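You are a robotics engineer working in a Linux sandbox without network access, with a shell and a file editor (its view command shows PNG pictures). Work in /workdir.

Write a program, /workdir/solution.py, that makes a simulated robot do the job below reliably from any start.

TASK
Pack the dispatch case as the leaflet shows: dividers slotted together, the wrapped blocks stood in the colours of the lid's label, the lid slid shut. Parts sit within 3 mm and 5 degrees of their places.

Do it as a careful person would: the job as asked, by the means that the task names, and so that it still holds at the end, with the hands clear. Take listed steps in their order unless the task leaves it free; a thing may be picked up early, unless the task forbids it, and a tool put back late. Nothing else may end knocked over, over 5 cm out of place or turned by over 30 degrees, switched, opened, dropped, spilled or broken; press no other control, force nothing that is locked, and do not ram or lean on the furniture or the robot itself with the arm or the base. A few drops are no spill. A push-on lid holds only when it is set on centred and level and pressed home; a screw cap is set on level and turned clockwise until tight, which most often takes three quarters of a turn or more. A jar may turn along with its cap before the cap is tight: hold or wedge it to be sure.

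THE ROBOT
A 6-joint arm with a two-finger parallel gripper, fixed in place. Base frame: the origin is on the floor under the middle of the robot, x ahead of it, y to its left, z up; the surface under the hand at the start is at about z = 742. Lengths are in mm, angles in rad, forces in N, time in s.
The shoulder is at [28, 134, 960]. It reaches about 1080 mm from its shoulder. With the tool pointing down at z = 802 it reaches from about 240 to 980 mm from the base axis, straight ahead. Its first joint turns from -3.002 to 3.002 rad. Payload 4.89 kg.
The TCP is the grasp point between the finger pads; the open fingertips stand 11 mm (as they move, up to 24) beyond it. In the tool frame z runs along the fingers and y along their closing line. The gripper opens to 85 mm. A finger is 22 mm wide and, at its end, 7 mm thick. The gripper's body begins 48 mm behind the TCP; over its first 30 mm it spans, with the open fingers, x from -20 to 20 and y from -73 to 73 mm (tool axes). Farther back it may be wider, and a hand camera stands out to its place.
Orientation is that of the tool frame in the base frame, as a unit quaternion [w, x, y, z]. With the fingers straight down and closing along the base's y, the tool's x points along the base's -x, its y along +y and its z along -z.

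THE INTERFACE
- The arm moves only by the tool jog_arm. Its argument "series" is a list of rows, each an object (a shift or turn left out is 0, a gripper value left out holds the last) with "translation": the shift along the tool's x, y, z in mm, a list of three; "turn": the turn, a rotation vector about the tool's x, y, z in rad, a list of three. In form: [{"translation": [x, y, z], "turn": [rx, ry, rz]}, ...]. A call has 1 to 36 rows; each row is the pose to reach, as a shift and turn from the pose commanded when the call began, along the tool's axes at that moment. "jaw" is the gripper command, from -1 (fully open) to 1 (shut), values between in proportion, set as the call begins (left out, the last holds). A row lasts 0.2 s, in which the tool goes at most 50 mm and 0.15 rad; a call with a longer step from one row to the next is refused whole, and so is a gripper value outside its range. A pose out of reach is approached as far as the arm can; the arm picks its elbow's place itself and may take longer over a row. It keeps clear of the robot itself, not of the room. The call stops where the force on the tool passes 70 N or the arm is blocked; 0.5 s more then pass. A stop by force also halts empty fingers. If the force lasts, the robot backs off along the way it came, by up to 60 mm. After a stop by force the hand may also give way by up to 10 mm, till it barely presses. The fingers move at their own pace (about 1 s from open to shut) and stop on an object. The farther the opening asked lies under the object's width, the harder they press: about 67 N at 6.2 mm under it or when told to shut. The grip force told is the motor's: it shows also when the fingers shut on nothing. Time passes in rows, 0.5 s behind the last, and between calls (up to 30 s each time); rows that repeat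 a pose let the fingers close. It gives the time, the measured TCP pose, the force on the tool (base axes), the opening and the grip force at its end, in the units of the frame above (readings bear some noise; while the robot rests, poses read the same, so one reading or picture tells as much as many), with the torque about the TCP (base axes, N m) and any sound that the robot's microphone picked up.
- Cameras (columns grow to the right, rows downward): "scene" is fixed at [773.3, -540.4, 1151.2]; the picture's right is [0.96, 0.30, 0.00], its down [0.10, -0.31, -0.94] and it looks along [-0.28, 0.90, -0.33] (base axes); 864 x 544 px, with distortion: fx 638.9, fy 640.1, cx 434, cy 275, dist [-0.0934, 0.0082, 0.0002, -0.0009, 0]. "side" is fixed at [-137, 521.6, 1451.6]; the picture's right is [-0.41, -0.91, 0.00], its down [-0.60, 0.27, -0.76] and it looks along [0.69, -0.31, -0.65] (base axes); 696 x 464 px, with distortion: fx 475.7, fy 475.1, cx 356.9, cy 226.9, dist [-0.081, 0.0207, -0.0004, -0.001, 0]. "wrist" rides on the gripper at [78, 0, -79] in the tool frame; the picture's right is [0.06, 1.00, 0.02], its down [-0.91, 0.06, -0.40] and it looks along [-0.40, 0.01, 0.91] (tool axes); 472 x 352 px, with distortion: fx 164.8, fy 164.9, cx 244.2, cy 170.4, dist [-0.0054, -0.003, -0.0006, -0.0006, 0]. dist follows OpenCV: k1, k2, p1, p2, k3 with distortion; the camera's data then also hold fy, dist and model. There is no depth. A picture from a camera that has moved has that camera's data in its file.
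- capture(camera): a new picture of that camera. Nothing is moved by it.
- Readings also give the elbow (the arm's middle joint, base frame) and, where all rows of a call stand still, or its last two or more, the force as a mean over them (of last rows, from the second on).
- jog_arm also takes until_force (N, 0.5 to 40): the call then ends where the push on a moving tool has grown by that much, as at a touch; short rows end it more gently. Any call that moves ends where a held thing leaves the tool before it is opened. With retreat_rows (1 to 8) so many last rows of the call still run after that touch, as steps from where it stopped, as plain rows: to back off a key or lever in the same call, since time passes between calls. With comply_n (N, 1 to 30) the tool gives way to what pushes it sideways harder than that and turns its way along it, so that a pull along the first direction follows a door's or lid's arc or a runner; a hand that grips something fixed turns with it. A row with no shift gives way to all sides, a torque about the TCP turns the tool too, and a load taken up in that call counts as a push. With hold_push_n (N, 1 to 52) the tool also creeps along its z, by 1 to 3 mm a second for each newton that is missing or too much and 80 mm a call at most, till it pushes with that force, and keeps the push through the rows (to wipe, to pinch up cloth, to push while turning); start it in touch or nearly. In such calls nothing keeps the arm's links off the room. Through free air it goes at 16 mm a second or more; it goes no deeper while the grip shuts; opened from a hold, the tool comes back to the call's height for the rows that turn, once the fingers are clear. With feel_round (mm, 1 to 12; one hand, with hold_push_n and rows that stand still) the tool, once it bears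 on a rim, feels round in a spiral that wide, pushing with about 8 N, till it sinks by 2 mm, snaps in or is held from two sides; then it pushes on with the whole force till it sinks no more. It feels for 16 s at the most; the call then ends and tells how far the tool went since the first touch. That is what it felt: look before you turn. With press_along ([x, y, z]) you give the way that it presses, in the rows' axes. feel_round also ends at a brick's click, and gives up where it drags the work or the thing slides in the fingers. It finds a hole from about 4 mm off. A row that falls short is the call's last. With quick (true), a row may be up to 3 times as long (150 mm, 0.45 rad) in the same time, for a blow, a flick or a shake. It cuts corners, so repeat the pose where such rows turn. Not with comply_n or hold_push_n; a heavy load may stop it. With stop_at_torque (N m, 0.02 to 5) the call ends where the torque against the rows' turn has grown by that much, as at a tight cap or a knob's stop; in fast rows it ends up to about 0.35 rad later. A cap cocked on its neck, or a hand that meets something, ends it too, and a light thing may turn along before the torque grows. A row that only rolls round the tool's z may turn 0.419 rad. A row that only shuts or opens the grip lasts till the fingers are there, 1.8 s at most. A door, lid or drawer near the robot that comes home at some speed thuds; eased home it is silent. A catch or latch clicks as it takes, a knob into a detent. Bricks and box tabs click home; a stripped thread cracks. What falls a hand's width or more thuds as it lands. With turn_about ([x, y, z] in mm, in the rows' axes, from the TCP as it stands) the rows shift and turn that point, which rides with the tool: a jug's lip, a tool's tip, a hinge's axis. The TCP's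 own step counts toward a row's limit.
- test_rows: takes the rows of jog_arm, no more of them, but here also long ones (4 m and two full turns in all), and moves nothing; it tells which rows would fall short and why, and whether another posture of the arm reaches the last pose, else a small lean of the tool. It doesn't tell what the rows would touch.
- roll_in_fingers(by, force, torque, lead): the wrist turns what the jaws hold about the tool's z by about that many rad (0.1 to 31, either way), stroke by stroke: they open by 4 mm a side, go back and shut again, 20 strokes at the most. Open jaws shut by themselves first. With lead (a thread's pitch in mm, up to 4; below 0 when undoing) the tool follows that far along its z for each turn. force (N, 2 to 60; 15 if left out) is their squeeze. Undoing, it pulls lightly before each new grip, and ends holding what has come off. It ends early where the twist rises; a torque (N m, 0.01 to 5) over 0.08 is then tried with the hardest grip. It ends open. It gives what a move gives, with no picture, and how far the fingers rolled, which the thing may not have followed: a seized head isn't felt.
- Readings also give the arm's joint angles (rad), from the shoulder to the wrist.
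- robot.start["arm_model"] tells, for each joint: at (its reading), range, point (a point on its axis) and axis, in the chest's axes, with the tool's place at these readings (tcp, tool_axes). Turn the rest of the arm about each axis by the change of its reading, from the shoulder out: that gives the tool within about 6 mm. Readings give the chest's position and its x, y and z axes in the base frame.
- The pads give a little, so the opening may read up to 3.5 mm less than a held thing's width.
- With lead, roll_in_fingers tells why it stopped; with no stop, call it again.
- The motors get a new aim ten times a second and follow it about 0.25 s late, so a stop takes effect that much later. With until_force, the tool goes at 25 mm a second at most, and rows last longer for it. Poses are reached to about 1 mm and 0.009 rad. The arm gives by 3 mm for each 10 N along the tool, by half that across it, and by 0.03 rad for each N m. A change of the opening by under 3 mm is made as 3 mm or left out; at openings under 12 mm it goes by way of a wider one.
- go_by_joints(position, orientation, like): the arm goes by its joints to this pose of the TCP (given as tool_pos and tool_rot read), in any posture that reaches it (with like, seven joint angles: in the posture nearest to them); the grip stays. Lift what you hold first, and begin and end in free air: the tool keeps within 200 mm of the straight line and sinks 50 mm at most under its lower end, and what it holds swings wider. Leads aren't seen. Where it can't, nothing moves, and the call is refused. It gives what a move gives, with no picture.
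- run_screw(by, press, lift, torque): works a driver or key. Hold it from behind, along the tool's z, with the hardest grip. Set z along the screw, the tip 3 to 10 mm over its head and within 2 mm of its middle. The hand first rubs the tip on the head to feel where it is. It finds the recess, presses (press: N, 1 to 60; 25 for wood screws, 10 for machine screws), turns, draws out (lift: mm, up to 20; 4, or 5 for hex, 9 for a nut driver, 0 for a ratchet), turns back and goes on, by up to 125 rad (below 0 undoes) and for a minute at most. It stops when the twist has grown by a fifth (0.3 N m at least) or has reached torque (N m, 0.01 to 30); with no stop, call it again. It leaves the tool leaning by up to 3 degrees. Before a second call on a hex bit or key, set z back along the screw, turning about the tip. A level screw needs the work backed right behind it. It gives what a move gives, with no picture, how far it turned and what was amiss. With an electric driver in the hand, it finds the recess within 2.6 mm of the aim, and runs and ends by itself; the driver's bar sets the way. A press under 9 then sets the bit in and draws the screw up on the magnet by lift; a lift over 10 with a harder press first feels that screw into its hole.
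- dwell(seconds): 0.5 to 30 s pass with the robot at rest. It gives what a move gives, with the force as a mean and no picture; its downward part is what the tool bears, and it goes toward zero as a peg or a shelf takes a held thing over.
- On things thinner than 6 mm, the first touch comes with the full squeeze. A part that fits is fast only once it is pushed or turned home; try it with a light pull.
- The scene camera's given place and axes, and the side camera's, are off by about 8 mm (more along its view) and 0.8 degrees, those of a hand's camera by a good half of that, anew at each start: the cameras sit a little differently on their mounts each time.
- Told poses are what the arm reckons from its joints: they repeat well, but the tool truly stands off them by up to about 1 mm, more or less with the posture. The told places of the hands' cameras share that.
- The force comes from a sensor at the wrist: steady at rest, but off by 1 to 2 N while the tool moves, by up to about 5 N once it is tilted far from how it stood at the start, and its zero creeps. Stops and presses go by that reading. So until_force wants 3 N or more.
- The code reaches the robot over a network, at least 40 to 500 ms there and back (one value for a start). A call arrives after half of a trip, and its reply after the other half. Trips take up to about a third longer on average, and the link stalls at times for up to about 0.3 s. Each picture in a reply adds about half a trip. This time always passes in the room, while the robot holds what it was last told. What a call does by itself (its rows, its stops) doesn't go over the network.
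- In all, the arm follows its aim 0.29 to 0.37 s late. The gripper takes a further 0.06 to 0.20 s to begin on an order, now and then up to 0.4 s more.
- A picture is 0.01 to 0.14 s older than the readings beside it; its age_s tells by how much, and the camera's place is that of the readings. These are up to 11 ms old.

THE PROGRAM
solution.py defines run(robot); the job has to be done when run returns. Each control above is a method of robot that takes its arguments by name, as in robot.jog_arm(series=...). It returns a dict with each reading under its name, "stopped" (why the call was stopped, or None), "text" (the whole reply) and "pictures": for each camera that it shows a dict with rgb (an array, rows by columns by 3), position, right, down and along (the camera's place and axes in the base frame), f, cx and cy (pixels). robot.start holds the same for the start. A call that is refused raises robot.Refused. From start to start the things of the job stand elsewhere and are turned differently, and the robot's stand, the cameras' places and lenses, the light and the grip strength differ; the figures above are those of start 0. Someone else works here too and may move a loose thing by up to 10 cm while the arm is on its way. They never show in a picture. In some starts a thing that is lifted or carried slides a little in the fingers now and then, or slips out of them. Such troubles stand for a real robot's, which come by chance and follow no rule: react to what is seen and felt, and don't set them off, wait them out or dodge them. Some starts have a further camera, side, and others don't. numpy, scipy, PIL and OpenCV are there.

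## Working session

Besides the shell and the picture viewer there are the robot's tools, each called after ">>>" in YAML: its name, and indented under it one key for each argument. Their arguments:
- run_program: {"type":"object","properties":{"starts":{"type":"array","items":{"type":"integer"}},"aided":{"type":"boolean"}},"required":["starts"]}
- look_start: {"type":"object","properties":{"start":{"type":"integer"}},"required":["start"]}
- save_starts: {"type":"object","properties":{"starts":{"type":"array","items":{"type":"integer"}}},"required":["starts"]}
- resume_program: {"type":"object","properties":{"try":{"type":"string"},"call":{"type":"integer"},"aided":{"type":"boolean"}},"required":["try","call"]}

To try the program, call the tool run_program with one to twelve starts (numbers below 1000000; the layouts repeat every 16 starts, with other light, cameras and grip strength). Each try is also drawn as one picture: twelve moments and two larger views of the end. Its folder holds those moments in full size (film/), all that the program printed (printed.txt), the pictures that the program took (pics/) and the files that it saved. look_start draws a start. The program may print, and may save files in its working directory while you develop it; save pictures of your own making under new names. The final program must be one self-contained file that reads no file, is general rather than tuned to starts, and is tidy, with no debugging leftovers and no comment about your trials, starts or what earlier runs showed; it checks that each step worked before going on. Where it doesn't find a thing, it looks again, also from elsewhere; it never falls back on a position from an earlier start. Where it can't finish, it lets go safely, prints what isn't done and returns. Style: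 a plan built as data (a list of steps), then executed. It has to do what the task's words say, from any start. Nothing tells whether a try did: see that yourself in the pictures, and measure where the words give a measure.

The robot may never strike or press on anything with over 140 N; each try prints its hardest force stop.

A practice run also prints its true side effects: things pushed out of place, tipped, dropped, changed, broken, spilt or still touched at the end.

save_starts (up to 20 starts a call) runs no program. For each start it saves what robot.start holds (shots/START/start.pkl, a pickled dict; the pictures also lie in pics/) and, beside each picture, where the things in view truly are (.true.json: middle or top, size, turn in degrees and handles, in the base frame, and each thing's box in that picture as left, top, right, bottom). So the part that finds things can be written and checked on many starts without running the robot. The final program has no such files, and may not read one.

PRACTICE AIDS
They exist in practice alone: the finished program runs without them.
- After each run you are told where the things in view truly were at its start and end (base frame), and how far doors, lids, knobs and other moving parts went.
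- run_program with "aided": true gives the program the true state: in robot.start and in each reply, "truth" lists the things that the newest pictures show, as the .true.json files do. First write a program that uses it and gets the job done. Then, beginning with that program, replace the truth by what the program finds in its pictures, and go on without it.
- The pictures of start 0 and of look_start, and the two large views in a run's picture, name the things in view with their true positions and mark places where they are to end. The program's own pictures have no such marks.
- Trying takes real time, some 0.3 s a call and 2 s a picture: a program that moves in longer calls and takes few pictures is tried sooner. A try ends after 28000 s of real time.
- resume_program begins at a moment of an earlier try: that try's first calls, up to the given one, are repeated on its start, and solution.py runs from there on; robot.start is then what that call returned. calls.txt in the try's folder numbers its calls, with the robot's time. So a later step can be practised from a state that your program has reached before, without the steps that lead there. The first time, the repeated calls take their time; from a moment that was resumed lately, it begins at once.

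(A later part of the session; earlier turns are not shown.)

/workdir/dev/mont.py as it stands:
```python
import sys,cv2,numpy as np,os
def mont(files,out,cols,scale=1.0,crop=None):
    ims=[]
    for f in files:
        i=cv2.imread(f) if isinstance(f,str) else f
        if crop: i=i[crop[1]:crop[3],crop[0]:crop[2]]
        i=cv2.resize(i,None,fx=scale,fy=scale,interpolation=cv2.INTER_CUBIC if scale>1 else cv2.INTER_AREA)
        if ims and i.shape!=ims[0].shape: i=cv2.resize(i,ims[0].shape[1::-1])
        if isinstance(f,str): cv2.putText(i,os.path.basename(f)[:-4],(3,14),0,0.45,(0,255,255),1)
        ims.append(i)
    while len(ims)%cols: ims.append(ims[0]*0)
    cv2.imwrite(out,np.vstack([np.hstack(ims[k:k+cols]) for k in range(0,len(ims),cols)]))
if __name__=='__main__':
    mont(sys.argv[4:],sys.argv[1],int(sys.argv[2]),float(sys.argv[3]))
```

```bash
cd /workdir && cat src/p5_skills.py src/p6_plan.py dev/tail.py
```

```text
# ---------------------------------------------------------------- handling the parts

@dataclass(frozen=True)
class Hold:
    """How a kind of part is held: its width there, the height of the fingertips on it, the room that the open jaws
    leave, and how far it may sit off its place in them (x, y, z and the turns about them)."""
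    width: float
    tips: float
    room: float
    play: tuple


HOLDS = {
    "long": Hold(BOARD, DIVIDER_TOP - 13, 16, (0, 0.3, 0, 0, 0, 0.004)),
    "short": Hold(BOARD, DIVIDER_TOP - 13, 16, (0, 0.3, 0, 0, 0, 0.004)),
    "block": Hold(BLOCK_SIDE, BLOCK_TOP - 12, 12, (1, 0, 1, 0, 0.02, 0)),
    "lid": Hold(KNOB_WIDTH, 10, 20, (2, 1, 2, 0.02, 0.03, 0.05)),
}
SOFT_SQUEEZE = 0.68     # how far under its width a block is gripped: from 1 mm on, the jaws would dent it
RELEASE_ROOM = 4.0
WIGGLES = ((0, 2, 0), (0, 2, 1), (0, 2, -1), (2, 3, 0), (-2, 3, 0), (3, 3, 1), (-3, 3, -1))  # along, across, twist


class Packer:
    """The steps of the job. Each checks its own work and raises Trouble where that fails."""

    def __init__(self, robot):
        self.arm = Arm(robot)
        self.bench = Bench(robot, self.arm)

    def width(self, kind):
        return HOLDS[kind].width * self.bench.scale

    def grip(self, kind, yaw=0.0, lean=0.0):
        """The tool's pose in the frame of a part that it holds."""
        height = HOLDS[kind].tips * self.bench.scale + 3 - 12 * abs(lean)
        return pointing_down(0, 0, height, yaw, lean) @ shift(z=3 - fingertip(self.width(kind)))

    def merit(self, tool, opening, ignore=None):
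        """How well the hand can stand at a pose; below 0 it can't."""
        if not self.arm.reaches(tool, shift(z=self.bench.z + CRUISE - tool[2, 3]) @ tool):
            return -100.0
        points = self.bench.bulk(tool, opening)
        room = self.bench.clearance(points, ignore) - 1.3
        drawbacks = self.bench.crowding(points) / 40 + 0.1 * self.arm.posture(tool)[1] ** 2
        return min(room, 4.0) / (1 + drawbacks) if room > 0 else room

    # ---- touching

    def touch(self, x, y, z, yaws, margin, force):
        """Sets the shut fingers down on a point of the case. Returns how much higher than `z` they met it."""
        bench, arm = self.bench, self.arm

        def tool(yaw, above):
            return bench.case.at(x, y, z) @ pointing_down(0, 0, fingertip(0) + above, yaw)

        yaw = max(yaws, key=lambda yaw: self.merit(tool(yaw, 5), 0))
        bench.travel(tool(yaw, RIM - z + 20), jaw=1.0)
        bench.check_case(bench.look())
        arm.move(tool(yaw, RIM - z + margin), step=15)
        free = arm.follow(arm.path(arm.aim, tool(yaw, margin), 5) + arm.path(tool(yaw, margin), tool(yaw, -margin - 4), 1),
                          until_force=force)
        error = arm.pose[2, 3] - tool(yaw, 0)[2, 3]
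        bench.rise()
        if free:
            raise Trouble("the fingers met nothing")
        return error

    def get_ready(self):
        self.bench.get_bearings()
        self.bench.raise_by(self.touch(WALL / 2 - CASE_X, 0, RIM, np.arange(4) * PI / 2, 8, 5))

    # ---- taking and letting go

    def holding(self):
        held = self.bench.held
        if held and held.kind == "block":
            return self.arm.mean_squeeze() > 0.35
        return bool(held) and self.arm.squeeze > 8 and abs(self.arm.opening + 1 - self.width(held.kind)) < 3.2

    def close_on(self, kind):
        """Shuts the jaws on a part. A block is first squared up, then pinched till a light grip takes."""
        arm, width = self.arm, self.width(kind)
        if kind != "block":
            return arm.jaws(0)
        arm.jaws(width - 0.2)
        for enough in np.linspace(1.4, 0.6, 6):
            arm.jaws(width + RELEASE_ROOM)
            arm.jaws(width - SOFT_SQUEEZE)
            if arm.squeeze > enough and arm.mean_squeeze() > enough - 0.2:
                break

    def take(self, part, grip):
        bench, arm = self.bench, self.arm
        opening = self.width(part.kind) + HOLDS[part.kind].room
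        hovers = [shift(z=55) @ part.pose @ grip]
        aside = max((hovers[0] @ turn(z=roll) for roll in (PI / 2, -PI / 2)), key=lambda tool: self.merit(tool, opening))
        if self.merit(aside, opening) > 0:
            hovers.insert(0, aside)
        views = []
        for hover in hovers:
            bench.travel(hover, jaw=jaw_command(opening))
            views.append(bench.look())
        seen = settle(part, views, (4, 4, 1.5, 0, 0, 0.1, 0) if part.kind in DIVIDER_HALF else ON_BENCH)
        _log("seen", (inv(part.pose) @ seen.pose)[:3, 3], seen.score)
        if seen.score < 0.3 or part.colour and colour_of(seen, views) != part.colour:
            raise Trouble("the part is not where it was")
        goal = seen.pose @ grip
        arm.move(shift(z=24) @ goal, step=15, rest=1)
        if not arm.move(goal, step=4, until_force=6):
            raise Trouble("the fingers met something on the way down")
        off = inv(goal) @ arm.pose
        self.close_on(part.kind)
        bench.loose.remove(part)
        bench.held = replace(part, pose=inv(grip @ shift(x=off[0, 3], z=off[2, 3]) @ turn(y=rotvec(off)[1])))
        if not self.holding():
            self.let_go()
            raise Trouble("the fingers didn't close on the part")
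        arm.move_by(20 * UP, step=7)

    def release_opening(self):
        return max(13.0, self.width(self.bench.held.kind) + RELEASE_ROOM)

    def let_go(self):
        self.arm.jaws(self.release_opening())
        self.bench.held = None

    def best_grip(self, parts, leans):
        """The merit of the best grip on any of the parts, that part, and the grip."""
        options = []
        for part, lean in product(parts, leans):
            for yaw in np.arange(0, 2 * PI, SEARCHES[part.kind][1]):
                tool = part.pose @ self.grip(part.kind, yaw, lean)
                options.append((self.merit(tool, self.width(part.kind) + HOLDS[part.kind].room, part), part, yaw, lean))
        merit, part, yaw, lean = max(options, key=lambda option: option[0] * (1 + option[1].score))
        part.pose = part.pose @ turn(z=yaw)
        return merit, part, self.grip(part.kind, lean=lean)

    def fetch(self, kind, colour, wanted):
        """Takes one of the `wanted` likeliest parts of a kind and colour with the hand upright."""
        parts = [part for part in self.bench.loose if (part.kind, part.colour) == (kind, colour)]
        parts = sorted(parts, key=lambda part: -part.score)[:wanted]
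        if not parts:
            raise Trouble("no such part is to be seen")
        merit, part, grip = self.best_grip(parts, [0.0])
        if merit > 0:
            return self.take(part, grip)
        for lean in (0.25, 0.45, 0.65, 0.85):
            merit, part, grip = self.best_grip(parts, [lean, -lean])
            if merit > 0:
                self.take(part, grip)
                return self.take(*self.best_grip([self.set_down()], [0.0])[1:])
        raise Trouble("the hand can't get at the part")

    def set_down(self):
        """Stands the held part on a free place of the bench."""
        bench, arm, held = self.bench, self.arm, self.bench.held
        cells = bench.grid.reshape(-1, 3)
        room = cv2.distanceTransform(np.uint8(bench.heights == 0), cv2.DIST_L2, 5).ravel() * 5
        room = np.min([room] + [thing.distances(cells + 4 * UP) for thing in bench.things()], axis=0)
        room = np.minimum(room - np.abs(held.shape.boxes[0, 0, :2]).max(), 45)
        cost = np.linalg.norm(cells[:, :2] - arm.aim[:2, 3], axis=1) - 15 * room
        cost += 20 * np.maximum(0, np.abs(np.linalg.norm(cells[:, :2] - arm.shoulder[:2], axis=1) - 690) - 150)
        places = [shift(*cell[:2], bench.z) @ turn(z=yaw) for cell in cells[np.argsort(cost)[:200:25]]
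                  for yaw in np.arange(8) * PI / 4]
        place = max(places, key=lambda place: self.merit(place @ inv(held.pose), self.release_opening()))
        bench.travel(shift(z=65) @ place @ inv(held.pose))
        goal = place @ inv(self.check_held(bench.look()).pose)
        arm.move(shift(z=62) @ goal)
        arm.follow(arm.path(arm.aim, shift(z=5) @ goal, 5) + arm.path(shift(z=5) @ goal, shift(z=-1) @ goal, 1),
                   until_force=4)
        if arm.pose[2, 3] - goal[2, 3] > 4:
            raise Trouble("the part met something on the way down")
        self.let_go()
        arm.move_by(40 * UP, step=10)
        bench.loose.append(replace(held, pose=place))
        return bench.loose[-1]

    # ---- bringing a part to the case

    def check_held(self, view):
        """Sees how the held part sits in the fingers."""
        bench = self.bench
        if not self.holding():
            raise Trouble("the part has slipped out of the fingers")
        part = bench.held.moved(view.tool)
        pads = inv(bench.held.pose) @ shift(z=fingertip(self.arm.opening) - 6)
        seen = settle(part, [view], (*HOLDS[part.kind].play, 0), (6, 4, 2.5, 1.5), pads).moved(inv(view.tool))
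        return bench.held if part.kind == "block" else seen

    def line_up(self, place):
        """Brings the held part to a pose in the case's frame, going by pictures that show both."""
        bench = self.bench
        for _ in range(4):
            view = bench.look()
            bench.check_case(view)
            error = inv(view.tool) @ bench.case.pose @ place @ inv(self.check_held(view).pose)
            _log("error", error[:3, 3], rotvec(error) * 1000)
            if self.arm.correct(error, step=4, rest=2, until_force=6) <= 1:
                return

    def turned_best(self, place, yaws, drops):
        """The place, turned so that the hand has most room, and from how far above it the part must be let go."""
        bench = self.bench

        def merit(yaw, drop):
            tool = bench.case.pose @ shift(z=drop) @ place @ turn(z=yaw) @ inv(bench.held.pose)
            return self.merit(tool, self.release_opening())

        for drop in drops:
            best, yaw = max((merit(yaw, drop), yaw) for yaw in yaws)
            if best > 0:
                return place @ turn(z=yaw), drop
        raise Trouble("the hand has no room at the case")

    def work_in(self, pose):
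        """Goes down to a pose just past an edge. If the part bears on the edge, wiggles it there till it sinks in."""
        arm = self.arm
        free, torque = arm.force[2], arm.torque
        arm.move(pose, step=2, rest=2)
        for along, across, twist in WIGGLES:
            if arm.force[2] - free < 2:
                break
            print("wiggle", along, across, twist, round(arm.force[2] - free, 1), round((arm.torque - torque) @ pose[:3, 1], 2))
            sweep = [0, 0.5, 1, 0.5, 0, -0.5, -1, -0.5, 0]
            arm.follow([pose @ shift(along, across * k) @ turn(z=twist * LEAST_TURN) for k in sweep] + [pose] * 3)
        return arm.force[2] - free < 2

    def lower_in(self, place, edges):
        """Lowers the held part into the case, past edges at the given heights, as far as the hand has room; lets go."""
        bench, arm = self.bench, self.arm
        yaws = np.arange(0, 2 * PI, SEARCHES[bench.held.kind][1])
        place, drop = self.turned_best(place, yaws, np.arange(1, 45, 1.5))
        above = (RIM - FLOOR) * bench.scale + 4
        bench.travel(bench.case.pose @ shift(z=above + 12) @ place @ inv(bench.held.pose))
        self.line_up(shift(z=above) @ place)
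        start = arm.aim
        if all(self.work_in(shift(z=-round(7 + (RIM - edge) * bench.scale)) @ start) for edge in edges):
            arm.move(shift(z=drop - above) @ start, step=3, until_force=5)
        short = arm.pose[2, 3] - (start[2, 3] + drop - above)
        if short > 6:
            arm.move(start, step=10)
            raise Trouble("the part doesn't go in")
        part = replace(bench.held, pose=place)
        if part.kind == "block":
            self.check_held(bench.look())
            _log("drop", drop)
        self.let_go()
        arm.move_by((above + 8 - drop) * UP, step=12, rest=1)
        return part

    # ---- the steps

    def slot_divider(self, kind, x, y, yaw):
        bench = self.bench
        if not bench.held:
            wanted = {"long": 2, "short": 3}[kind] - sum(part.kind == kind for part in bench.packed)
            self.fetch(kind, next(iter(TONES[kind])), wanted)
        part = self.lower_in(shift(*np.multiply((x, y, FLOOR), bench.scale)) @ turn(z=yaw), (RIM, SILL))
        proud = self.touch(x, y, FLOOR + DIVIDER_TOP, (yaw, yaw + PI), 4, 8)
        print(kind, "proud", round(proud, 1))
        if abs(proud) > 2:
            raise Trouble("the divider isn't seated")
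        bench.packed.append(part)

    def stand_block(self, column, row):
        bench = self.bench
        colour = bench.label[column, row]
        if not bench.held:
            wanted = list(bench.label.values()).count(colour) - sum(part.colour == colour for part in bench.packed)
            self.fetch("block", colour, wanted)
        part = self.lower_in(shift(*np.multiply((column * PITCH, row * PITCH, FLOOR), bench.scale)), ())
        view = bench.look()
        bench.check_case(view)
        seen = settle(part.moved(bench.case.pose), [view], (2, 2, 0, 0, 0, 0.1, 0))
        bench.packed.append(part)

    def slide_lid(self):
        bench, arm = self.bench, self.arm
        height = (SILL + LIP - BOARD) / 2 * bench.scale
        entry = shift((CASE_X + LID_X) * bench.scale + 4, 0, height)
        shut = shift((WALL - CASE_X + LID_X) * bench.scale, 0, height)
        if not bench.held:
            lids = [part for part in bench.loose if part.kind == "lid"]
            if not lids:
                raise Trouble("the lid is not to be seen")
            lid = lids[0]

            def merit(flip, yaw):
                grip = self.grip("lid", yaw)
                poses = [lid.pose @ turn(z=flip), bench.case.pose @ entry, bench.case.pose @ shift(z=3) @ shut]
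                return min(self.merit(pose @ grip, 40, lid) for pose in poses) * (2 - np.cos(yaw))

            flip, yaw = max(product((0, PI), np.arange(4) * PI / 2), key=lambda option: merit(*option))
            lid.pose = lid.pose @ turn(z=flip)
            self.take(lid, self.grip("lid", yaw))
        bench.travel(bench.case.pose @ shift(z=30) @ entry @ inv(bench.held.pose))
        for z in (0, 0.8, -0.8, 1.6, -1.6):
            self.line_up(shift(z=z) @ entry)
            start, inward = arm.aim, -bench.case.pose[:3, 0]
            arm.move_by(12 * inward, step=1.5, rest=1, until_force=4)
            view = bench.look()
            bench.check_case(view)
            at = inv(bench.case.pose) @ view.tool @ self.check_held(view).pose
            print("lid in", round(entry[0, 3] - at[0, 3], 1))
            if entry[0, 3] - at[0, 3] > 10:
                break
            arm.move(start, step=5, rest=1)
        else:
            raise Trouble("the lid doesn't go in")
        arm.move_by((at[0, 3] - shut[0, 3] - 5) * inward, step=5, until_force=8)
        arm.move_by(6.5 * inward, step=1, until_force=4)
        self.let_go()
        arm.move_by(40 * UP, step=10, rest=1)
        view = bench.look()
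        bench.check_case(view)
        lid = settle(Thing("lid", bench.case.pose @ shut, bench.scale), [view], (5, 2, 2, 0.02, 0.02, 0.03, 0))
        print("lid", (inv(bench.case.pose @ shut) @ lid.pose)[:3, 3].round(1), round(lid.score, 2))

    def recover(self, wide):
        """Gets clear and looks at everything afresh."""
        if self.bench.held and not self.holding():
            self.let_go()
        self.bench.rise()
        if self.bench.heights is not None:
            self.bench.survey(wide)


# ---------------------------------------------------------------- the job

ATTEMPTS = 3


def plan():
    """The leaflet's steps in its order, each as (name, action, arguments)."""
    steps = [("find the parts and read the label", Packer.get_ready, ())]
    steps += [(f"slot in long divider {n}", Packer.slot_divider, ("long", 0, y * PITCH, 0))
              for n, y in enumerate((0.5, -0.5), 1)]
    steps += [(f"slot in short divider {n}", Packer.slot_divider, ("short", x * PITCH, 0, PI / 2))
              for n, x in enumerate((-1, 0, 1), 1)]
    steps += [(f"stand block {n} of row {m}", Packer.stand_block, (column, row))
              for m, row in enumerate(ROWS, 1) for n, column in enumerate(COLUMNS, 1)]
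    return steps + [("slide the lid shut", Packer.slide_lid, ())]


def run(robot):
    packer, steps = Packer(robot), plan()
    for index, (name, action, arguments) in enumerate(steps):
        for attempt in range(ATTEMPTS):
            try:
                if attempt:
                    packer.recover(wide=attempt % 2 == 0)
                action(packer, *arguments)
                break
            except Trouble as trouble:
                print(f"{name}: {trouble}")
        else:
            print("Not done:", "; ".join(step[0] for step in steps[index:]))
            return
    print("The case is packed and shut.")


# ======== development logging
import sys as _sys, time as _time, pickle as _pickle, builtins as _b, traceback as _tb
np.set_printoptions(precision=2, suppress=True, linewidth=200)
_L=[]; _FITS=[]; _N=[0]; _TR={}; _VIEWS={}; _B=[None]; _OUT=[]
def _log(*a): _L.append(f"[{_N[0]}] "+" ".join(str(x) for x in a))
def print(*a): _log("PRINT",*a); _OUT.append(f"[{_N[0]}]"+" ".join(str(x) for x in a)[:110])
class _Robot:
    def __init__(s,r): s.r=r; s.last=None; s.start=r.start; s.Refused=r.Refused; s.truth(r.start)
    def truth(s,o,jaw=False):
        for t in o.get('truth') or []:
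            p=np.array(t['centre'],float); old=_TR.setdefault(t['name'],[])
            if not any(np.linalg.norm(p-q)<2.5 and abs(y-t.get('yaw',0))<2.5 for q,y in old):
                old.append((p,t.get('yaw',0))); _log("TRUTH",t['name'],t['centre'],t.get('yaw'),t.get('foot_top_z'))
        b=_B[0]
        if b is not None and b.held and o.get('truth') and 'tool_pos' in o and not jaw:
            w,x,y,z=o['tool_rot']; T=shift(*o['tool_pos']); T[:3,:3]=Rotation.from_quat([x,y,z,w]).as_matrix()
            c=b.held.points((0,0,b.held.shape.top/2))
            ts=[(apply(inv(T),t['centre'])-c,t) for t in o['truth'] if b.held.kind in t['name']]
            if ts:
                d,t=min(ts,key=lambda a:np.linalg.norm(a[0]))
                if s.last is None: s.last=(d,t['tilt']); s.mine=np.linalg.norm(d)<10; s.mine and _log('INHAND',d,t['tilt'])
                elif s.mine and (np.linalg.norm(d-s.last[0])>2.3 or abs(t['tilt']-s.last[1])>2): s.last=(d,t['tilt']); _log('PRINT SLID',b.held.kind,d.round(1),t['tilt'])
        elif 'tool_pos' in o: s.last=None
    def __getattr__(s,n):
        def call(**k):
            o=getattr(s.r,n)(**k); _N[0]+=1; s.truth(o,'jaw' in k)
            if n=='dwell': _log('dwell',o['gripper_force'])
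            elif n!='capture':
                f=_sys._getframe(1)
                while f.f_code.co_name in ('follow','move','move_by','jaws','_follow'): f=f.f_back
                snd=[x for x in o['text'].split('\n') if 'sound' in x.lower() or 'reach' in x.lower() or 'thud' in x.lower() or 'click' in x.lower()]
                _log(f.f_code.co_name,f.f_lineno,len(k.get('series',[])),{a:round(b,2) if isinstance(b,float) else b for a,b in k.items() if a!='series'} or '','t',o['time'],o['tool_pos'],'F',o.get('mean force',o['ft_force']),'T',o['torque'],'op',o['opening'],o['gripper_force'],o['stopped'] or '',snd or '')
            return o
        return call
_settle=settle
def settle(thing,views,*a,**k):
    r=_settle(thing,views,*a,**k)
    if len(views)==1:
        f=_sys._getframe(1)
        while f.f_code.co_name in ('<genexpr>','best_fit','refit'): f=f.f_back
        d=inv(thing.pose)@r.pose
        _log('  fit',f.f_code.co_name,r.kind,r.colour,r.pose[:3,3],round(np.degrees(yaw_of(r.pose)),1),'d',d[:3,3],(rotvec(d)*1000).round(0),'sc',round(r.score,2))
        _FITS.append((getattr(views[0],'n',0),r.kind,r.pose,r.scale,r.score,f.f_code.co_name))
    return r
_look=Bench.look
def _lk(self,*a,**k):
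    v=_look(self,*a,**k); v.n=_N[0]; _B[0]=self
    _VIEWS[v.n]=dict(opening=self.arm.opening,mount=self.mount.copy(),bracket=self.bracket,ground=self.ground,z=self.z,by=_sys._getframe(1).f_code.co_name,
        covers=[(c.kind,c.pose.copy(),c.scale,c.score,c.colour) for c in v.covers])
    return v
Bench.look=_lk
_stock=Bench.take_stock
def _ts(self,*a,**k):
    t=_time.process_time(); r=_stock(self,*a,**k)
    _log('STOCK',round(_time.process_time()-t,1),'z',round(self.z,1),'scale',round(self.scale,3),'mount',self.mount[:3,3],rotvec(self.mount)*1000)
    for t in [self.case,self.leaflet]+self.loose: _log('    ',t.kind,t.colour,t.pose[:3,3],round(np.degrees(yaw_of(t.pose)),1),round(t.pose[2,2],2),round(t.score,2))
    return r
Bench.take_stock=_ts
_plan=plan
def plan():
    def wrap_(name,act):
        def f(*a): _log('=====',name); return act(*a)
        return f
    return [(n,wrap_(n,a),*g) for n,a,*g in _plan()]
_run=run
def run(robot):
    try: _run(_Robot(robot))
    except Exception: _log(_tb.format_exc()); _OUT.append(_tb.format_exc()[-600:])
    finally:
        open('log.txt','w').write("\n".join(_L)+"\n"); _pickle.dump((_VIEWS,_FITS),open('views.pkl','wb'))
        _b.print("\n".join(_OUT[-1:]),'cpu',round(_time.process_time()))
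```

```bash
cd /workdir && ls dev runs | head -100 && cat dev/lib.py dev/show.py dev/sum.sh dev/lg.sh && ls runs/019_start2 runs/019_start2/film
```

```text
dev:
a.png
b.png
base.py
blk.sh
c.png
cal.pkl
cam.py
leaf.png
lg.sh
lib.py
m_scene0.png
m_scene1.png
m_scene2.png
m_scene3.png
m_side0.png
m_side1.png
m_side2.png
m_side3.png
m_wrist0.png
m_wrist1.png
m_wrist2.png
m_wrist3.png
meas.py
mont.py
show.py
stats.py
sum.sh
t1.py
t10.py
t2.py
t3.py
t4.py
t5.py
t6.py
t7.py
t8.py
t9.py
tail.py
x1.py

runs:
002_start8
003_start9
004_start9
006_start10
006_start3
006_start6
006_start8
007_start0
007_start1
007_start10
007_start13
007_start3
007_start6
007_start7
007_start8
008_start0
008_start1
008_start4
008_start7
009_start0
010_start13
011_start0
011_start1
011_start4
011_start7
012_start0
013_start0
014_start0
015_start0
016_start0
017_start4
017_start7
018_start0
018_start1
018_start4
018_start7
019_start10
019_start11
019_start2
019_start3
019_start5
019_start6
019_start8
019_start9
020_start24
020_start8
021_start8
import glob,sys,time,pickle
sys.path.insert(0,'/workdir/dev')
for f in sorted(glob.glob('/workdir/src/p*.py')): exec(compile(open(f).read(),f,'exec'))
from mont import mont
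np.set_printoptions(precision=2,suppress=True,linewidth=200)
def draw(view,things,k=2,mask=True):
    im=cv2.resize(view.rgb[...,::-1].astype('u1'),None,fx=k,fy=k,interpolation=cv2.INTER_CUBIC)
    if mask:
        m=cv2.resize(view.free.astype('u1'),None,fx=k,fy=k); cv2.drawContours(im,cv2.findContours(m,cv2.RETR_LIST,1)[0],-1,(255,0,0),1)
    for t in things:
        P=t.points(t.shape.points); uv,s=view.shows(apply(inv(view.pose),P)); s&=~t.hides(view.pose[:3,3],P)
        for u in ((uv[s]+.5)*k-.5).round().astype(int): cv2.circle(im,tuple(map(int,u)),0 if k<3 else 1,(0,255,0),-1)
    return im
def desc(t): return f"{t.kind} {t.colour} {t.pose[:3,3]} yaw {np.degrees(yaw_of(t.pose)):.1f} s {t.scale:.3f} sc {t.score:.2f}"
def load7(s):
    C=pickle.load(open('/workdir/dev/cal.pkl','rb'))
    T,log=pickle.load(open(f'/workdir/runs/007_start{s}/data.pkl','rb'))
    mount,lp,cp,sc=C[s]; br=inv(log[0][2])@told_pose(log[0][1])
    V=[View(p,br,mount,op) for tag,p,tool,op,aim in log]
    lid,case=Thing('lid',lp,sc),Thing('case',cp,sc)
    ring=lid.points([[(*(unit(a)*(115,95)),0) for a in np.linspace(0,2*PI,60)]])
    g=np.median(np.vstack([t[k] for t,k in (v.tones(ring) for v in V[:1]+V[10:14])]),0)
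    for v in V: v.balance(g,cp[2,3]); v.covers=[case]
    return T,V,lid,case
import json,os
class Run:
    def __init__(s,name):
        s.d=f'/workdir/runs/{name}'; s.meta,s.fits=pickle.load(open(s.d+'/views.pkl','rb'))
    def view(s,n,mount=None):
        m=s.meta[n]; f=sorted(glob.glob(s.d+'/pics/*_wrist.png'),key=lambda x:int(os.path.basename(x).split('_')[0]))[-len(s.meta):][sorted(s.meta).index(n)][:-4]; p=json.load(open(f+'.json')); p['rgb']=cv2.imread(f+'.png')[...,::-1]
        v=View(p,m['bracket'],m['mount'] if mount is None else mount,m['opening']); v.balance(m['ground'],m['z']); v.covers=[Thing(*c) for c in m['covers']]; v.n=n
        return v
    def things(s,n): return [Thing(k,p,sc,score) for m,k,p,sc,score,by in s.fits if m==n]
    def by(s,*names): return [n for n,m in s.meta.items() if m['by'] in names]
from lib import *
# show.py k cols crop run:n,n ...
k=int(sys.argv[1]); cols=int(sys.argv[2]); crop=int(sys.argv[3]); ims=[]
for a in sys.argv[4:]:
    name,ns=a.split(':'); R=Run(name)
    for n in map(int,ns.split(',')):
        v=R.view(n); im=draw(v,R.things(n) or v.covers,k,False)
        if crop:
            c=v.pixels(apply(inv(v.pose)@v.tool,(25,0,45))); x=int(np.clip(c[0]-crop,0,472-2*crop)); y=int(np.clip(c[1]-crop,0,352-2*crop))
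            im=im[y*k:(y+2*crop)*k,x*k:(x+2*crop)*k].copy()
        cv2.putText(im,f'{name[9:]}:{n}',(3,14),0,.5,(0,255,255),1); ims.append(im)
mont(ims,'/workdir/dev/a.png',cols)
#!/bin/bash
for d in /workdir/runs/$1_start*; do echo "== $(basename $d)"; grep -E "PRINT|Error" $d/log.txt | grep -vE "proud -?0|lid in 1[0-9]" | sed 's/ PRINT//' | cut -c1-${2:-110} | tr '\n' ';'; echo; done
#!/bin/bash
# lg.sh run from to [pattern]
awk -v a=$2 -v b=$3 '{n=substr($1,2)+0; if(n>=a&&n<=b)print}' /workdir/runs/$1/log.txt | grep -E "${4:-.}" | sed -E "s/ t [0-9.]+//; s/: the force on the tool changed.*/ touch/; s/until_force/uf/; s/  +/ /g; s/, /,/g" | cut -c1-${5:-170}
runs/019_start2:
calls.txt
film
film.png
log.txt
pics
printed.txt
solution.py
views.pkl

runs/019_start2/film:
00_0s.png
01_42s.png
02_99s.png
03_140s.png
04_212s.png
05_300s.png
06_476s.png
07_658s.png
08_812s.png
09_949s.png
10_1168s.png
11_1304s.png
```

View /workdir/start0/pics/000_scene.png

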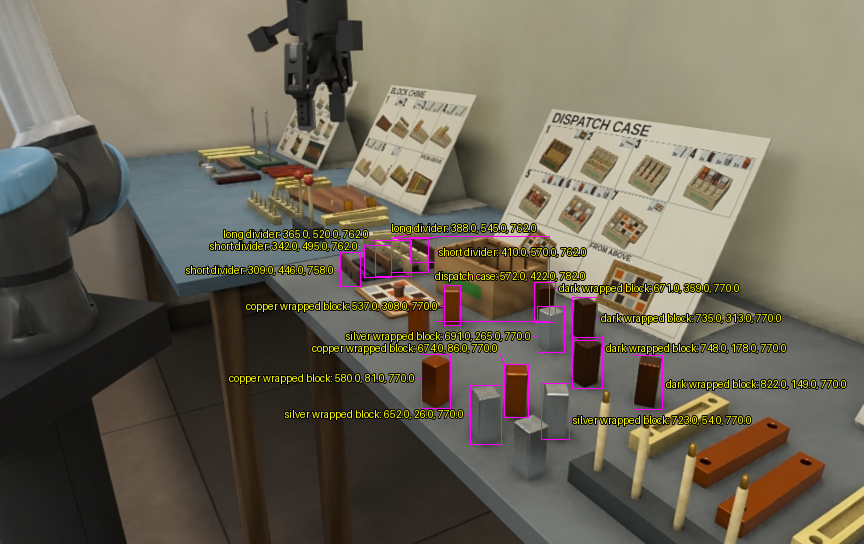

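View /workdir/runs/019_start6/film.png

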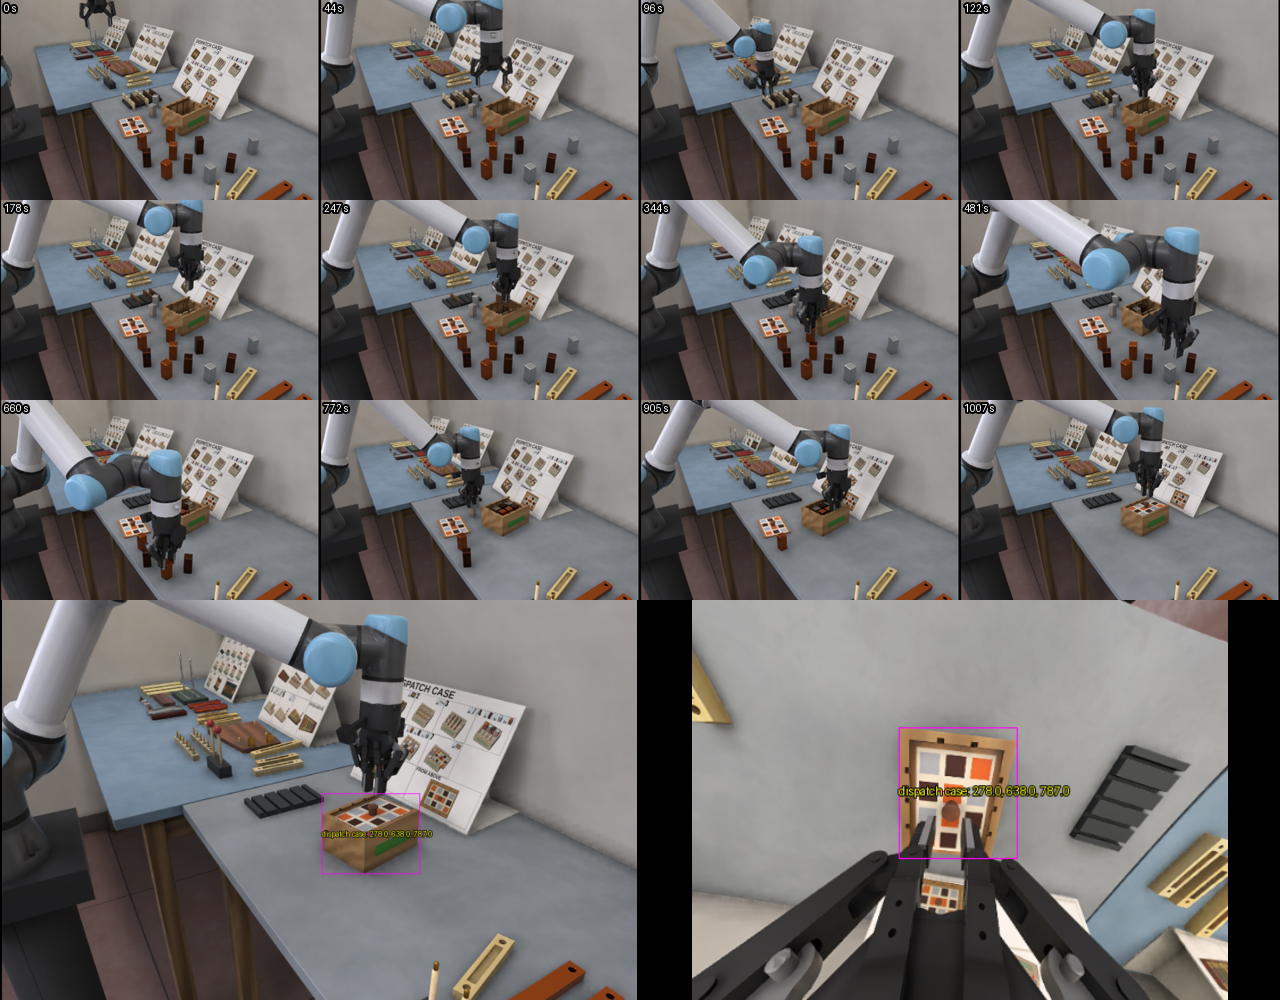

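```bash
cd /workdir && dev/sum.sh 019; dev/lg.sh 019_start6 660 720 . 200
```

```text
== 019_start10
[61] SLID long [ 1.5 -1.2 10.4] 0;[81] SLID long [0.5 0.3 1.9] 0;[87] SLID long [ 0.2 -0.2  7.5] 0;[113] SLID short [-0.6  0.3  9.9] 0;[159] SLID short [-0.4 -0.3  3.4] 0;[206] SLID block [-0.4  0.2 27.5] 0;[247] SLID block [ 0.5 -0.  12. ] 0;[285] SLID block [-1.1  0.1 13.5] 0;[364] SLID block [ 0.1  0.1 10.8] 0;[442] SLID block [-0.1  0.5 13. ] 0;[483] SLID block [-0.2 -0.9 13.3] 0;[565] SLID block [ 0.3  0.5 29.5] 0;[632] SLID block [-0.1 -0.1 12.9] 0;[701] SLID block [-0.8 -0.4 13. ] 0;[768] SLID block [-0.3  0.5 17.3] 0;[793] lid [ 0.6 -0.8 -0.5] 0.96;[793] The case is packed and shut.;
== 019_start11
[60] SLID long [0.3 0.4 9.7] 0;[83] wiggle 0 2 0 5.0 0.34;[84] wiggle 0 2 1 3.3 0.27;[88] slot in long divider 2: the part doesn't go in;[100] SLID long [1.1 0.4 0.7] 7;[108] SLID long [ 0.5 -0.2  0.8] 1;[115] SLID long [-0.5 -0.9 11.5] 0;[137] wiggle 0 2 0 4.0 -0.31;[138] wiggle 0 2 1 4.0 -0.35;[139] wiggle 0 2 -1 3.7 -0.3;[140] wiggle 2 3 0 4.0 -0.38;[144] SLID short [ 1.4  0.5 10.2] 0;[238] SLID block [-1.7  0.  29.7] 0;[277] SLID block [-1.5  2.  11.2] 0;[316] SLID block [ 0.2  0.6 11.7] 0;[355] SLID block [-0.1  0.4 16. ] 0;[394] SLID block [ 1.3 -0.5 12.9] 0;[473] SLID block [ 0.7  0.3 11.4] 0;[513] SLID block [-0.3 -0.3 12.1] 0;[553] SLID block [ 0.3  0.4 29.8] 0;[592] SLID block [ 0.4  0.2 11.8] 0;[671] SLID block [ 0.2  0.1 17.6] 0;[696] lid [ 0.5 -0.7 -0.2] 0.95;[696] The case is packed and shut.;
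== 019_start2
[60] slot in long divider 1: the part doesn't go in;[72] SLID long [-0.4  0.1 -0.4] 8;[80] SLID long [ 0.1  0.  -0.7] 0;[87] SLID long [ 0.2  0.5 11.5] 0;[111] wiggle 0 2 0 2.6 -0.19;[114] SLID long [ 1.9  0.  10.4] 0;[140] SLID short [ 0.7 -0.3 10. ] 0;[188] wiggle 0 2 0 4.4 0.13;[189] wiggle 0 2 1 3.3 -0.18;[190] wiggle 0 2 -1 3.3 -0.19;[191] wiggle 2 3 0 3.2 -0.18;[237] SLID block [ 1.4 -0.8 30.5] 0;[277] SLID block [ 0.3 -0.1 11. ] 0;[314] SLID block [ 0.   0.  11.5] 0;[352] SLID block [-1.1  0.2 17. ] 0;[391] SLID block [-0.5 -0.5 10.1] 0;[431] SLID block [-0.4  0.2  9.5] 0;[471] SLID block [ 0.2 -0.5 10.4] 0;[510] SLID block [ 0.5 -1.6 12.2] 0;[589] SLID block [ 0.2  1.6 10.7] 0;[656] SLID block [ 1.3 -1.3 12.5] 0;[746] lid [ 0.4  0.5 -0.2] 0.94;[746] The case is packed and shut.;
== 019_start3
[60] SLID long [ 1.4  0.2 13.3] 0;[85] SLID long [-1.5  0.5 14. ] 0;[107] wiggle 0 2 0 5.3 0.32;[111] SLID short [ 0.4 -1.7 13.7] 0;[204] SLID block [-1.1 -0.1 29.8] 0;[243] SLID block [ 0.2 -0.2 11.5] 0;[282] SLID block [-1.4  0.1 11.2] 0;[322] SLID block [-0.1 -0.2 15.6] 0;[361] SLID block [ 0.   0.4 11.6] 0;[401] SLID block [-0.8  0.3 11.6] 0;[440] SLID block [ 0.7 -0.3 11.7] 0;[509] SLID block [-0.7 -0.2 12.6] 0;[554] stand block 2 of row 3: the arm was stopped on its way;[576] stand block 2 of row 3: the arm was stopped on its way;[598] stand block 2 of row 3: the arm was stopped on its way;[598] Not done: stand block 2 of row 3; stand block 3 of row 3; stand block 4 of row 3; slide the lid shut;
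== 019_start5
[60] SLID long [-0.1  0.2  9.8] 0;[85] SLID long [-0.5 -0.2 10.6] 0;[111] SLID short [-1.3 -0.5  9.1] 0;[137] SLID short [0.4 0.1 1.5] 0;[144] slot in short divider 3: no such part is to be seen;[224] SLID block [ 0.  -0.6 29.1] 0;[264] SLID block [ 0.5  0.2 11.5] 0;[305] SLID block [ 0.2 -0.3 11.1] 0;[345] SLID block [-0.4  0.2 17.9] 0;[385] SLID block [-0.4  0.2 11.1] 0;[422] SLID block [-0.8 -0.1 11.9] 0;[453] SLID block [-0.3 -0.7 -2. ] 0;[491] SLID block [ 0.2 -0.2 11.6] 0;[529] SLID block [-0.2 -0.2 11.8] 0;[636] SLID block [ 0.4 -0.1 11.9] 0;[705] SLID block [-0.2 -0.1 11.2] 0;[712] stand block 4 of row 3: the arm was stopped on its way;[735] stand block 4 of row 3: the arm was stopped on its way;[757] stand block 4 of row 3: the arm was stopped on its way;[757] Not done: stand block 4 of row 3; slide the lid shut;
== 019_start6
[56] SLID long [-0.8  1.7  0.8] 0;[60] SLID long [-0.2  1.3 10. ] 0;[78] SLID long [ 0.3  1.5 -0.2] 0;[86] SLID long [-1.1  1.2  8.3] 0;[112] SLID short [ 0.5 -0.7  9.4] 0;[135] wiggle 0 2 0 3.1 0.03;[139] SLID short [ 0.5 -0.2  0.8] 0;[210] SLID block [-0.9  1.1 29.4] 0;[236] SLID block [ 1.3 -0.6  0.2] 1;[252] SLID block [ 0.6 -0.4 14. ] 0;[291] SLID block [ 2.  -0.6 11.1] 0;[372] SLID block [ 0.7  1.  12.7] 0;[414] SLID block [ 0.2  1.2 12. ] 0;[457] SLID block [ 0.   1.4 11.4] 0;[494] SLID block [ 0.1  1.9 11.7] 0;[536] SLID block [ 0.5 -0.3 28.3] 0;[580] SLID block [ 1.3 -0.4 12. ] 0;[624] SLID block [ 0.2 -1.1 10.2] 0;[690] lid [ 0.6  0.  -0.5] 0.96;[690] The case is packed and shut.;
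== 019_start8
[61] SLID long [ 0.4  0.8 12.3] 0;[80] slot in long divider 2: the part has slipped out of the fingers;[110] SLID long [  0.4  -2.7 101.3] 7;[111] SLID long [ -7.1  15.3 129. ] 90;[111] slot in long divider 2: the arm was stopped on its way;[130] slot in long divider 2: no such part is to be seen;[130] Not done: slot in long divider 2; slot in short divider 1; slot in short divider 2; slot in short divide;
== 019_start9
[60] SLID long [ 0.3  0.1 11.4] 0;[85] SLID long [ 1.7  0.  12.5] 0;[110] SLID short [ 0.8  1.3 12.8] 0;[201] SLID block [-0.1  0.2 28.5] 0;[238] SLID block [-0.8  0.3 10.8] 0;[276] SLID block [-0.4  0.9 11. ] 0;[314] SLID block [-0.2  0.2 15.8] 0;[352] SLID block [ 0.2  0.4 12.1] 0;[389] SLID block [-0.2  0.1 10.6] 0;[427] SLID block [-0.7 -0.1  9.4] 0;[465] SLID block [ 0.5 -0.  10.2] 0;[540] SLID block [-0.5 -0.2 11.1] 0;[605] SLID block [-0.3  0.7  9.7] 0;[650] slide the lid shut: the part is not where it was;[691] lid [ 0.5  0.3 -0.6] 0.96;[691] The case is packed and shut.;
[660] lower_in 1098 20 {'uf': 5} [302.1,696.9,840.4] F [-0.3,0.2,0.0] T [-0.03,-0.04,0.01] op 24.0 3.1 
[662] dwell 3.1
[663] dwell 2.8
[664] dwell 2.6
[664] fit check_held block copper [302.19 696.95 771.98] -168.5 d [-0.33 0. -0.18] [-0. 16. 0.] sc 0.61
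[664] drop 17.5
[665] let_go 984 1 {'jaw': 0.33} [302.1,696.9,840.3] F [-0.04,0.16,0.32] T [-0.05,-0.01,0.01] op 28.7 0.0 
[666] lower_in 1108 7 [302.2,696.4,906.2] F [-0.3,0.3,-0.4] T [-0.02,-0.04,-0.01] op 28.7 0.0 
[667] fit check_case case [278.61 640.07 747.03] 101.4 d [-0.15 0.28 0. ] [0. 0. 1.] sc 0.92
[667] fit stand_block block copper [301.06 695.94 754.83] -169.6 d [1.07 0.85 0. ] [ 0. 0. -17.] sc 0.78
[667] ===== slide the lid shut
[668] rise 685 1 [302.0,696.7,921.1] F [-0.4,0.2,0.3] T [-0.01,-0.06,-0.01] op 28.7 0.0 
[669] travel 700 15 {'jaw': 0.07} [194.1,450.7,836.3] F [-0.3,-0.4,0.8] T [0.06,-0.04,0.01] op 39.6 0.1 
[671] rise 685 4 [193.8,450.6,922.3] F [0.0,-0.2,0.4] T [0.03,0.0,-0.02] op 39.6 0.1 
[672] travel 700 17 {'jaw': 0.07} [193.9,450.6,836.2] F [-0.5,-0.3,0.7] T [0.05,-0.07,0.01] op 39.6 0.0 
[673] seen [ 0.19 -0.04 0. ] 0.943144442270594
[674] take 968 4 [194.0,450.5,805.1] F [-0.8,0.2,0.7] T [-0.04,-0.11,0.0] op 39.6 0.0 
[675] take 969 6 {'uf': 6} [194.0,450.8,781.7] F [-0.1,0.1,0.6] T [0.01,-0.01,0.01] op 39.6 0.0 
[676] close_on 944 1 {'jaw': 1.0} [194.1,450.9,781.8] F [-0.22,-0.11,1.01] T [-0.03,0.0,0.01] op 19.6 71.7 
[677] take 978 3 [194.2,450.7,801.0] F [-0.5,-0.3,0.0] T [0.06,-0.05,-0.02] op 19.6 71.5 
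[678] rise 685 5 [194.0,450.4,922.1] F [-0.2,0.3,-0.2] T [-0.04,-0.04,-0.02] op 19.6 71.8 
[679] travel 700 22 [249.2,787.8,879.1] F [-0.3,0.2,0.6] T [-0.02,-0.02,0.01] op 20.1 72.1 
[680] fit check_case case [278.12 639.84 747.03] 101.3 d [-0.14 0.52 0. ] [ 0. 0. -1.] sc 0.91
[680] fit check_held lid [247.9 788.71 845.23] 100.9 d [2.25 0.67 0.99] [ 30. -103. -13.] sc 0.92
[680] error [-1.26 0.65 30.45] [35.83 99.82 -8.28]
[681] correct 158 10 {'uf': 6} [247.9,788.2,848.3] F [-0.6,-0.15,0.79] T [-0.02,-0.07,0.01] op 19.6 71.8 
[682] fit check_case case [278.05 639.68 747.03] 101.4 d [-0.14 0.11 0. ] [0. 0. 2.] sc 0.89
[682] fit check_held lid [248.04 786.55 815.01] 101.4 d [2.43 0.88 1.08] [ 30. -111. -13.] sc 0.92
[682] error [-0.08 -0.3 0.21] [ 0.44 12.86 -0.43]
[683] correct 158 3 {'uf': 6} [248.0,788.2,848.3] F [-0.54,0.27,0.67] T [0.0,-0.11,0.02] op 19.6 71.4 
[684] slide_lid 1160 9 {'uf': 4} [250.5,776.2,848.6] F [0.3,-0.2,0.2] T [0.01,0.05,0.0] op 19.6 71.6 
[685] fit check_case case [278.32 640.24 747.03] 101.4 d [ 0.5 -0.38 0. ] [0. 0. 0.] sc 0.89
[685] fit check_held lid [250.92 774.81 815.22] 101.4 d [2.42 0.89 1.11] [ 30. -112. -13.] sc 0.91
[685] PRINT lid in 12.2
[686] slide_lid 1170 26 {'uf': 8} [275.8,651.4,848.5] F [-0.5,0.2,0.6] T [-0.02,-0.05,0.02] op 19.6 71.6 
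[687] TRUTH long divider [294.0,641.0,771.0] -78.0 [755.0,787.0]
[687] TRUTH short divider [277.0,638.0,771.0] 12.0 [755.0,787.0]
[687] slide_lid 1171 7 {'uf': 4} [277.0,645.5,848.7] F [-0.3,1.4,-0.2] T [0.1,0.01,0.01] op 19.6 72.2 
[688] let_go 984 1 {'jaw': 0.45} [277.2,645.2,848.7] F [0.19,0.09,-0.11] T [0.08,0.04,0.01] op 23.1 0.0 
[689] slide_lid 1173 5 [277.0,645.2,888.5] F [-0.3,-0.4,-0.2] T [0.05,-0.05,0.0] op 23.1 0.0 
[690] fit check_case case [278.66 638.35 747.03] 101.4 d [-1.92 0.05 0. ] [ 0. 0. -0.] sc 0.89
[690] fit slide_lid lid [277.58 643.55 814.35] 101.4 d [ 0.63 0.02 -0.48] [-2. -1. -0.] sc 0.96
[690] PRINT lid [ 0.6 0. -0.5] 0.96
[690] PRINT The case is packed and shut.
```

```bash
cd /workdir && for d in runs/018_start* runs/019_start*; do echo $d; grep "check_held lid" $d/log.txt | cut -c1-140; done; cd dev; python3 show.py 2 2 0 019_start6:680,682,685,690
```

```text
runs/018_start0
runs/018_start1
[641]   fit check_held lid  [ 16.43 648.69 845.15] -172.7 d [0.3  0.5  0.06] [ 4. -5.  5.] sc 0.89
[643]   fit check_held lid  [ 16.37 647.99 816.25] -172.6 d [0.28 0.51 0.08] [ 5. -4.  5.] sc 0.92
[646]   fit check_held lid  [ 29.34 648.99 816.  ] -172.6 d [0.31 0.52 0.04] [ 5. -2.  5.] sc 0.94
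runs/018_start4
runs/018_start7
[707]   fit check_held lid  [664.   271.39 829.63] -66.2 d [ 0.24  0.11 -0.11] [-6.  1.  1.] sc 0.9
[709]   fit check_held lid  [663.95 271.59 800.49] -66.2 d [ 0.24  0.11 -0.1 ] [-6.  1.  1.] sc 0.92
[711]   fit check_held lid  [659.17 282.55 800.18] -66.2 d [ 0.26  0.11 -0.13] [-6.  2.  1.] sc 0.93
runs/019_start10
[783]   fit check_held lid  [443.21 711.05 836.6 ] -3.0 d [-0.02  0.32  0.38] [ 1.  2. -7.] sc 0.91
[785]   fit check_held lid  [442.81 710.21 807.61] -3.0 d [-0.01  0.32  0.4 ] [ 2.  3. -7.] sc 0.93
[788]   fit check_held lid  [431.21 711.01 806.75] -3.0 d [0.03 0.32 0.34] [ 3.  3. -7.] sc 0.95
runs/019_start11
[686]   fit check_held lid  [694.84 218.99 831.82] -43.1 d [ 0.34 -0.07  0.17] [-6.  0. -5.] sc 0.9
[688]   fit check_held lid  [695.26 219.35 802.22] -43.1 d [ 0.34 -0.08  0.18] [-6. -0. -5.] sc 0.92
[691]   fit check_held lid  [686.05 226.7  802.2 ] -43.1 d [ 0.31 -0.07  0.17] [-6.  2. -5.] sc 0.95
runs/019_start2
[736]   fit check_held lid  [451.26 730.52 835.47] -12.3 d [0.43 0.46 0.47] [-2.  0.  3.] sc 0.89
[738]   fit check_held lid  [451.16 730.58 806.09] -12.3 d [0.41 0.47 0.48] [-2.  0.  3.] sc 0.91
[741]   fit check_held lid  [440.78 732.99 805.46] -12.3 d [0.46 0.48 0.47] [-1.  1.  3.] sc 0.93
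runs/019_start3
runs/019_start5
runs/019_start6
[680]   fit check_held lid  [247.9  788.71 845.23] 100.9 d [2.25 0.67 0.99] [  30. -103.  -13.] sc 0.92
[682]   fit check_held lid  [248.04 786.55 815.01] 101.4 d [2.43 0.88 1.08] [  30. -111.  -13.] sc 0.92
[685]   fit check_held lid  [250.92 774.81 815.22] 101.4 d [2.42 0.89 1.11] [  30. -112.  -13.] sc 0.91
runs/019_start8
runs/019_start9
[681]   fit check_held lid  [373.33 693.82 842.25] -21.1 d [ 0.33  0.19 -0.12] [-2.  1. -1.] sc 0.93
[683]   fit check_held lid  [373.47 693.69 810.96] -21.6 d [ 0.35  0.2  -0.14] [-1.  1. -1.] sc 0.94
[686]   fit check_held lid  [363.58 698.91 811.27] -21.6 d [ 0.36  0.19 -0.14] [-1.  1. -1.] sc 0.95
```

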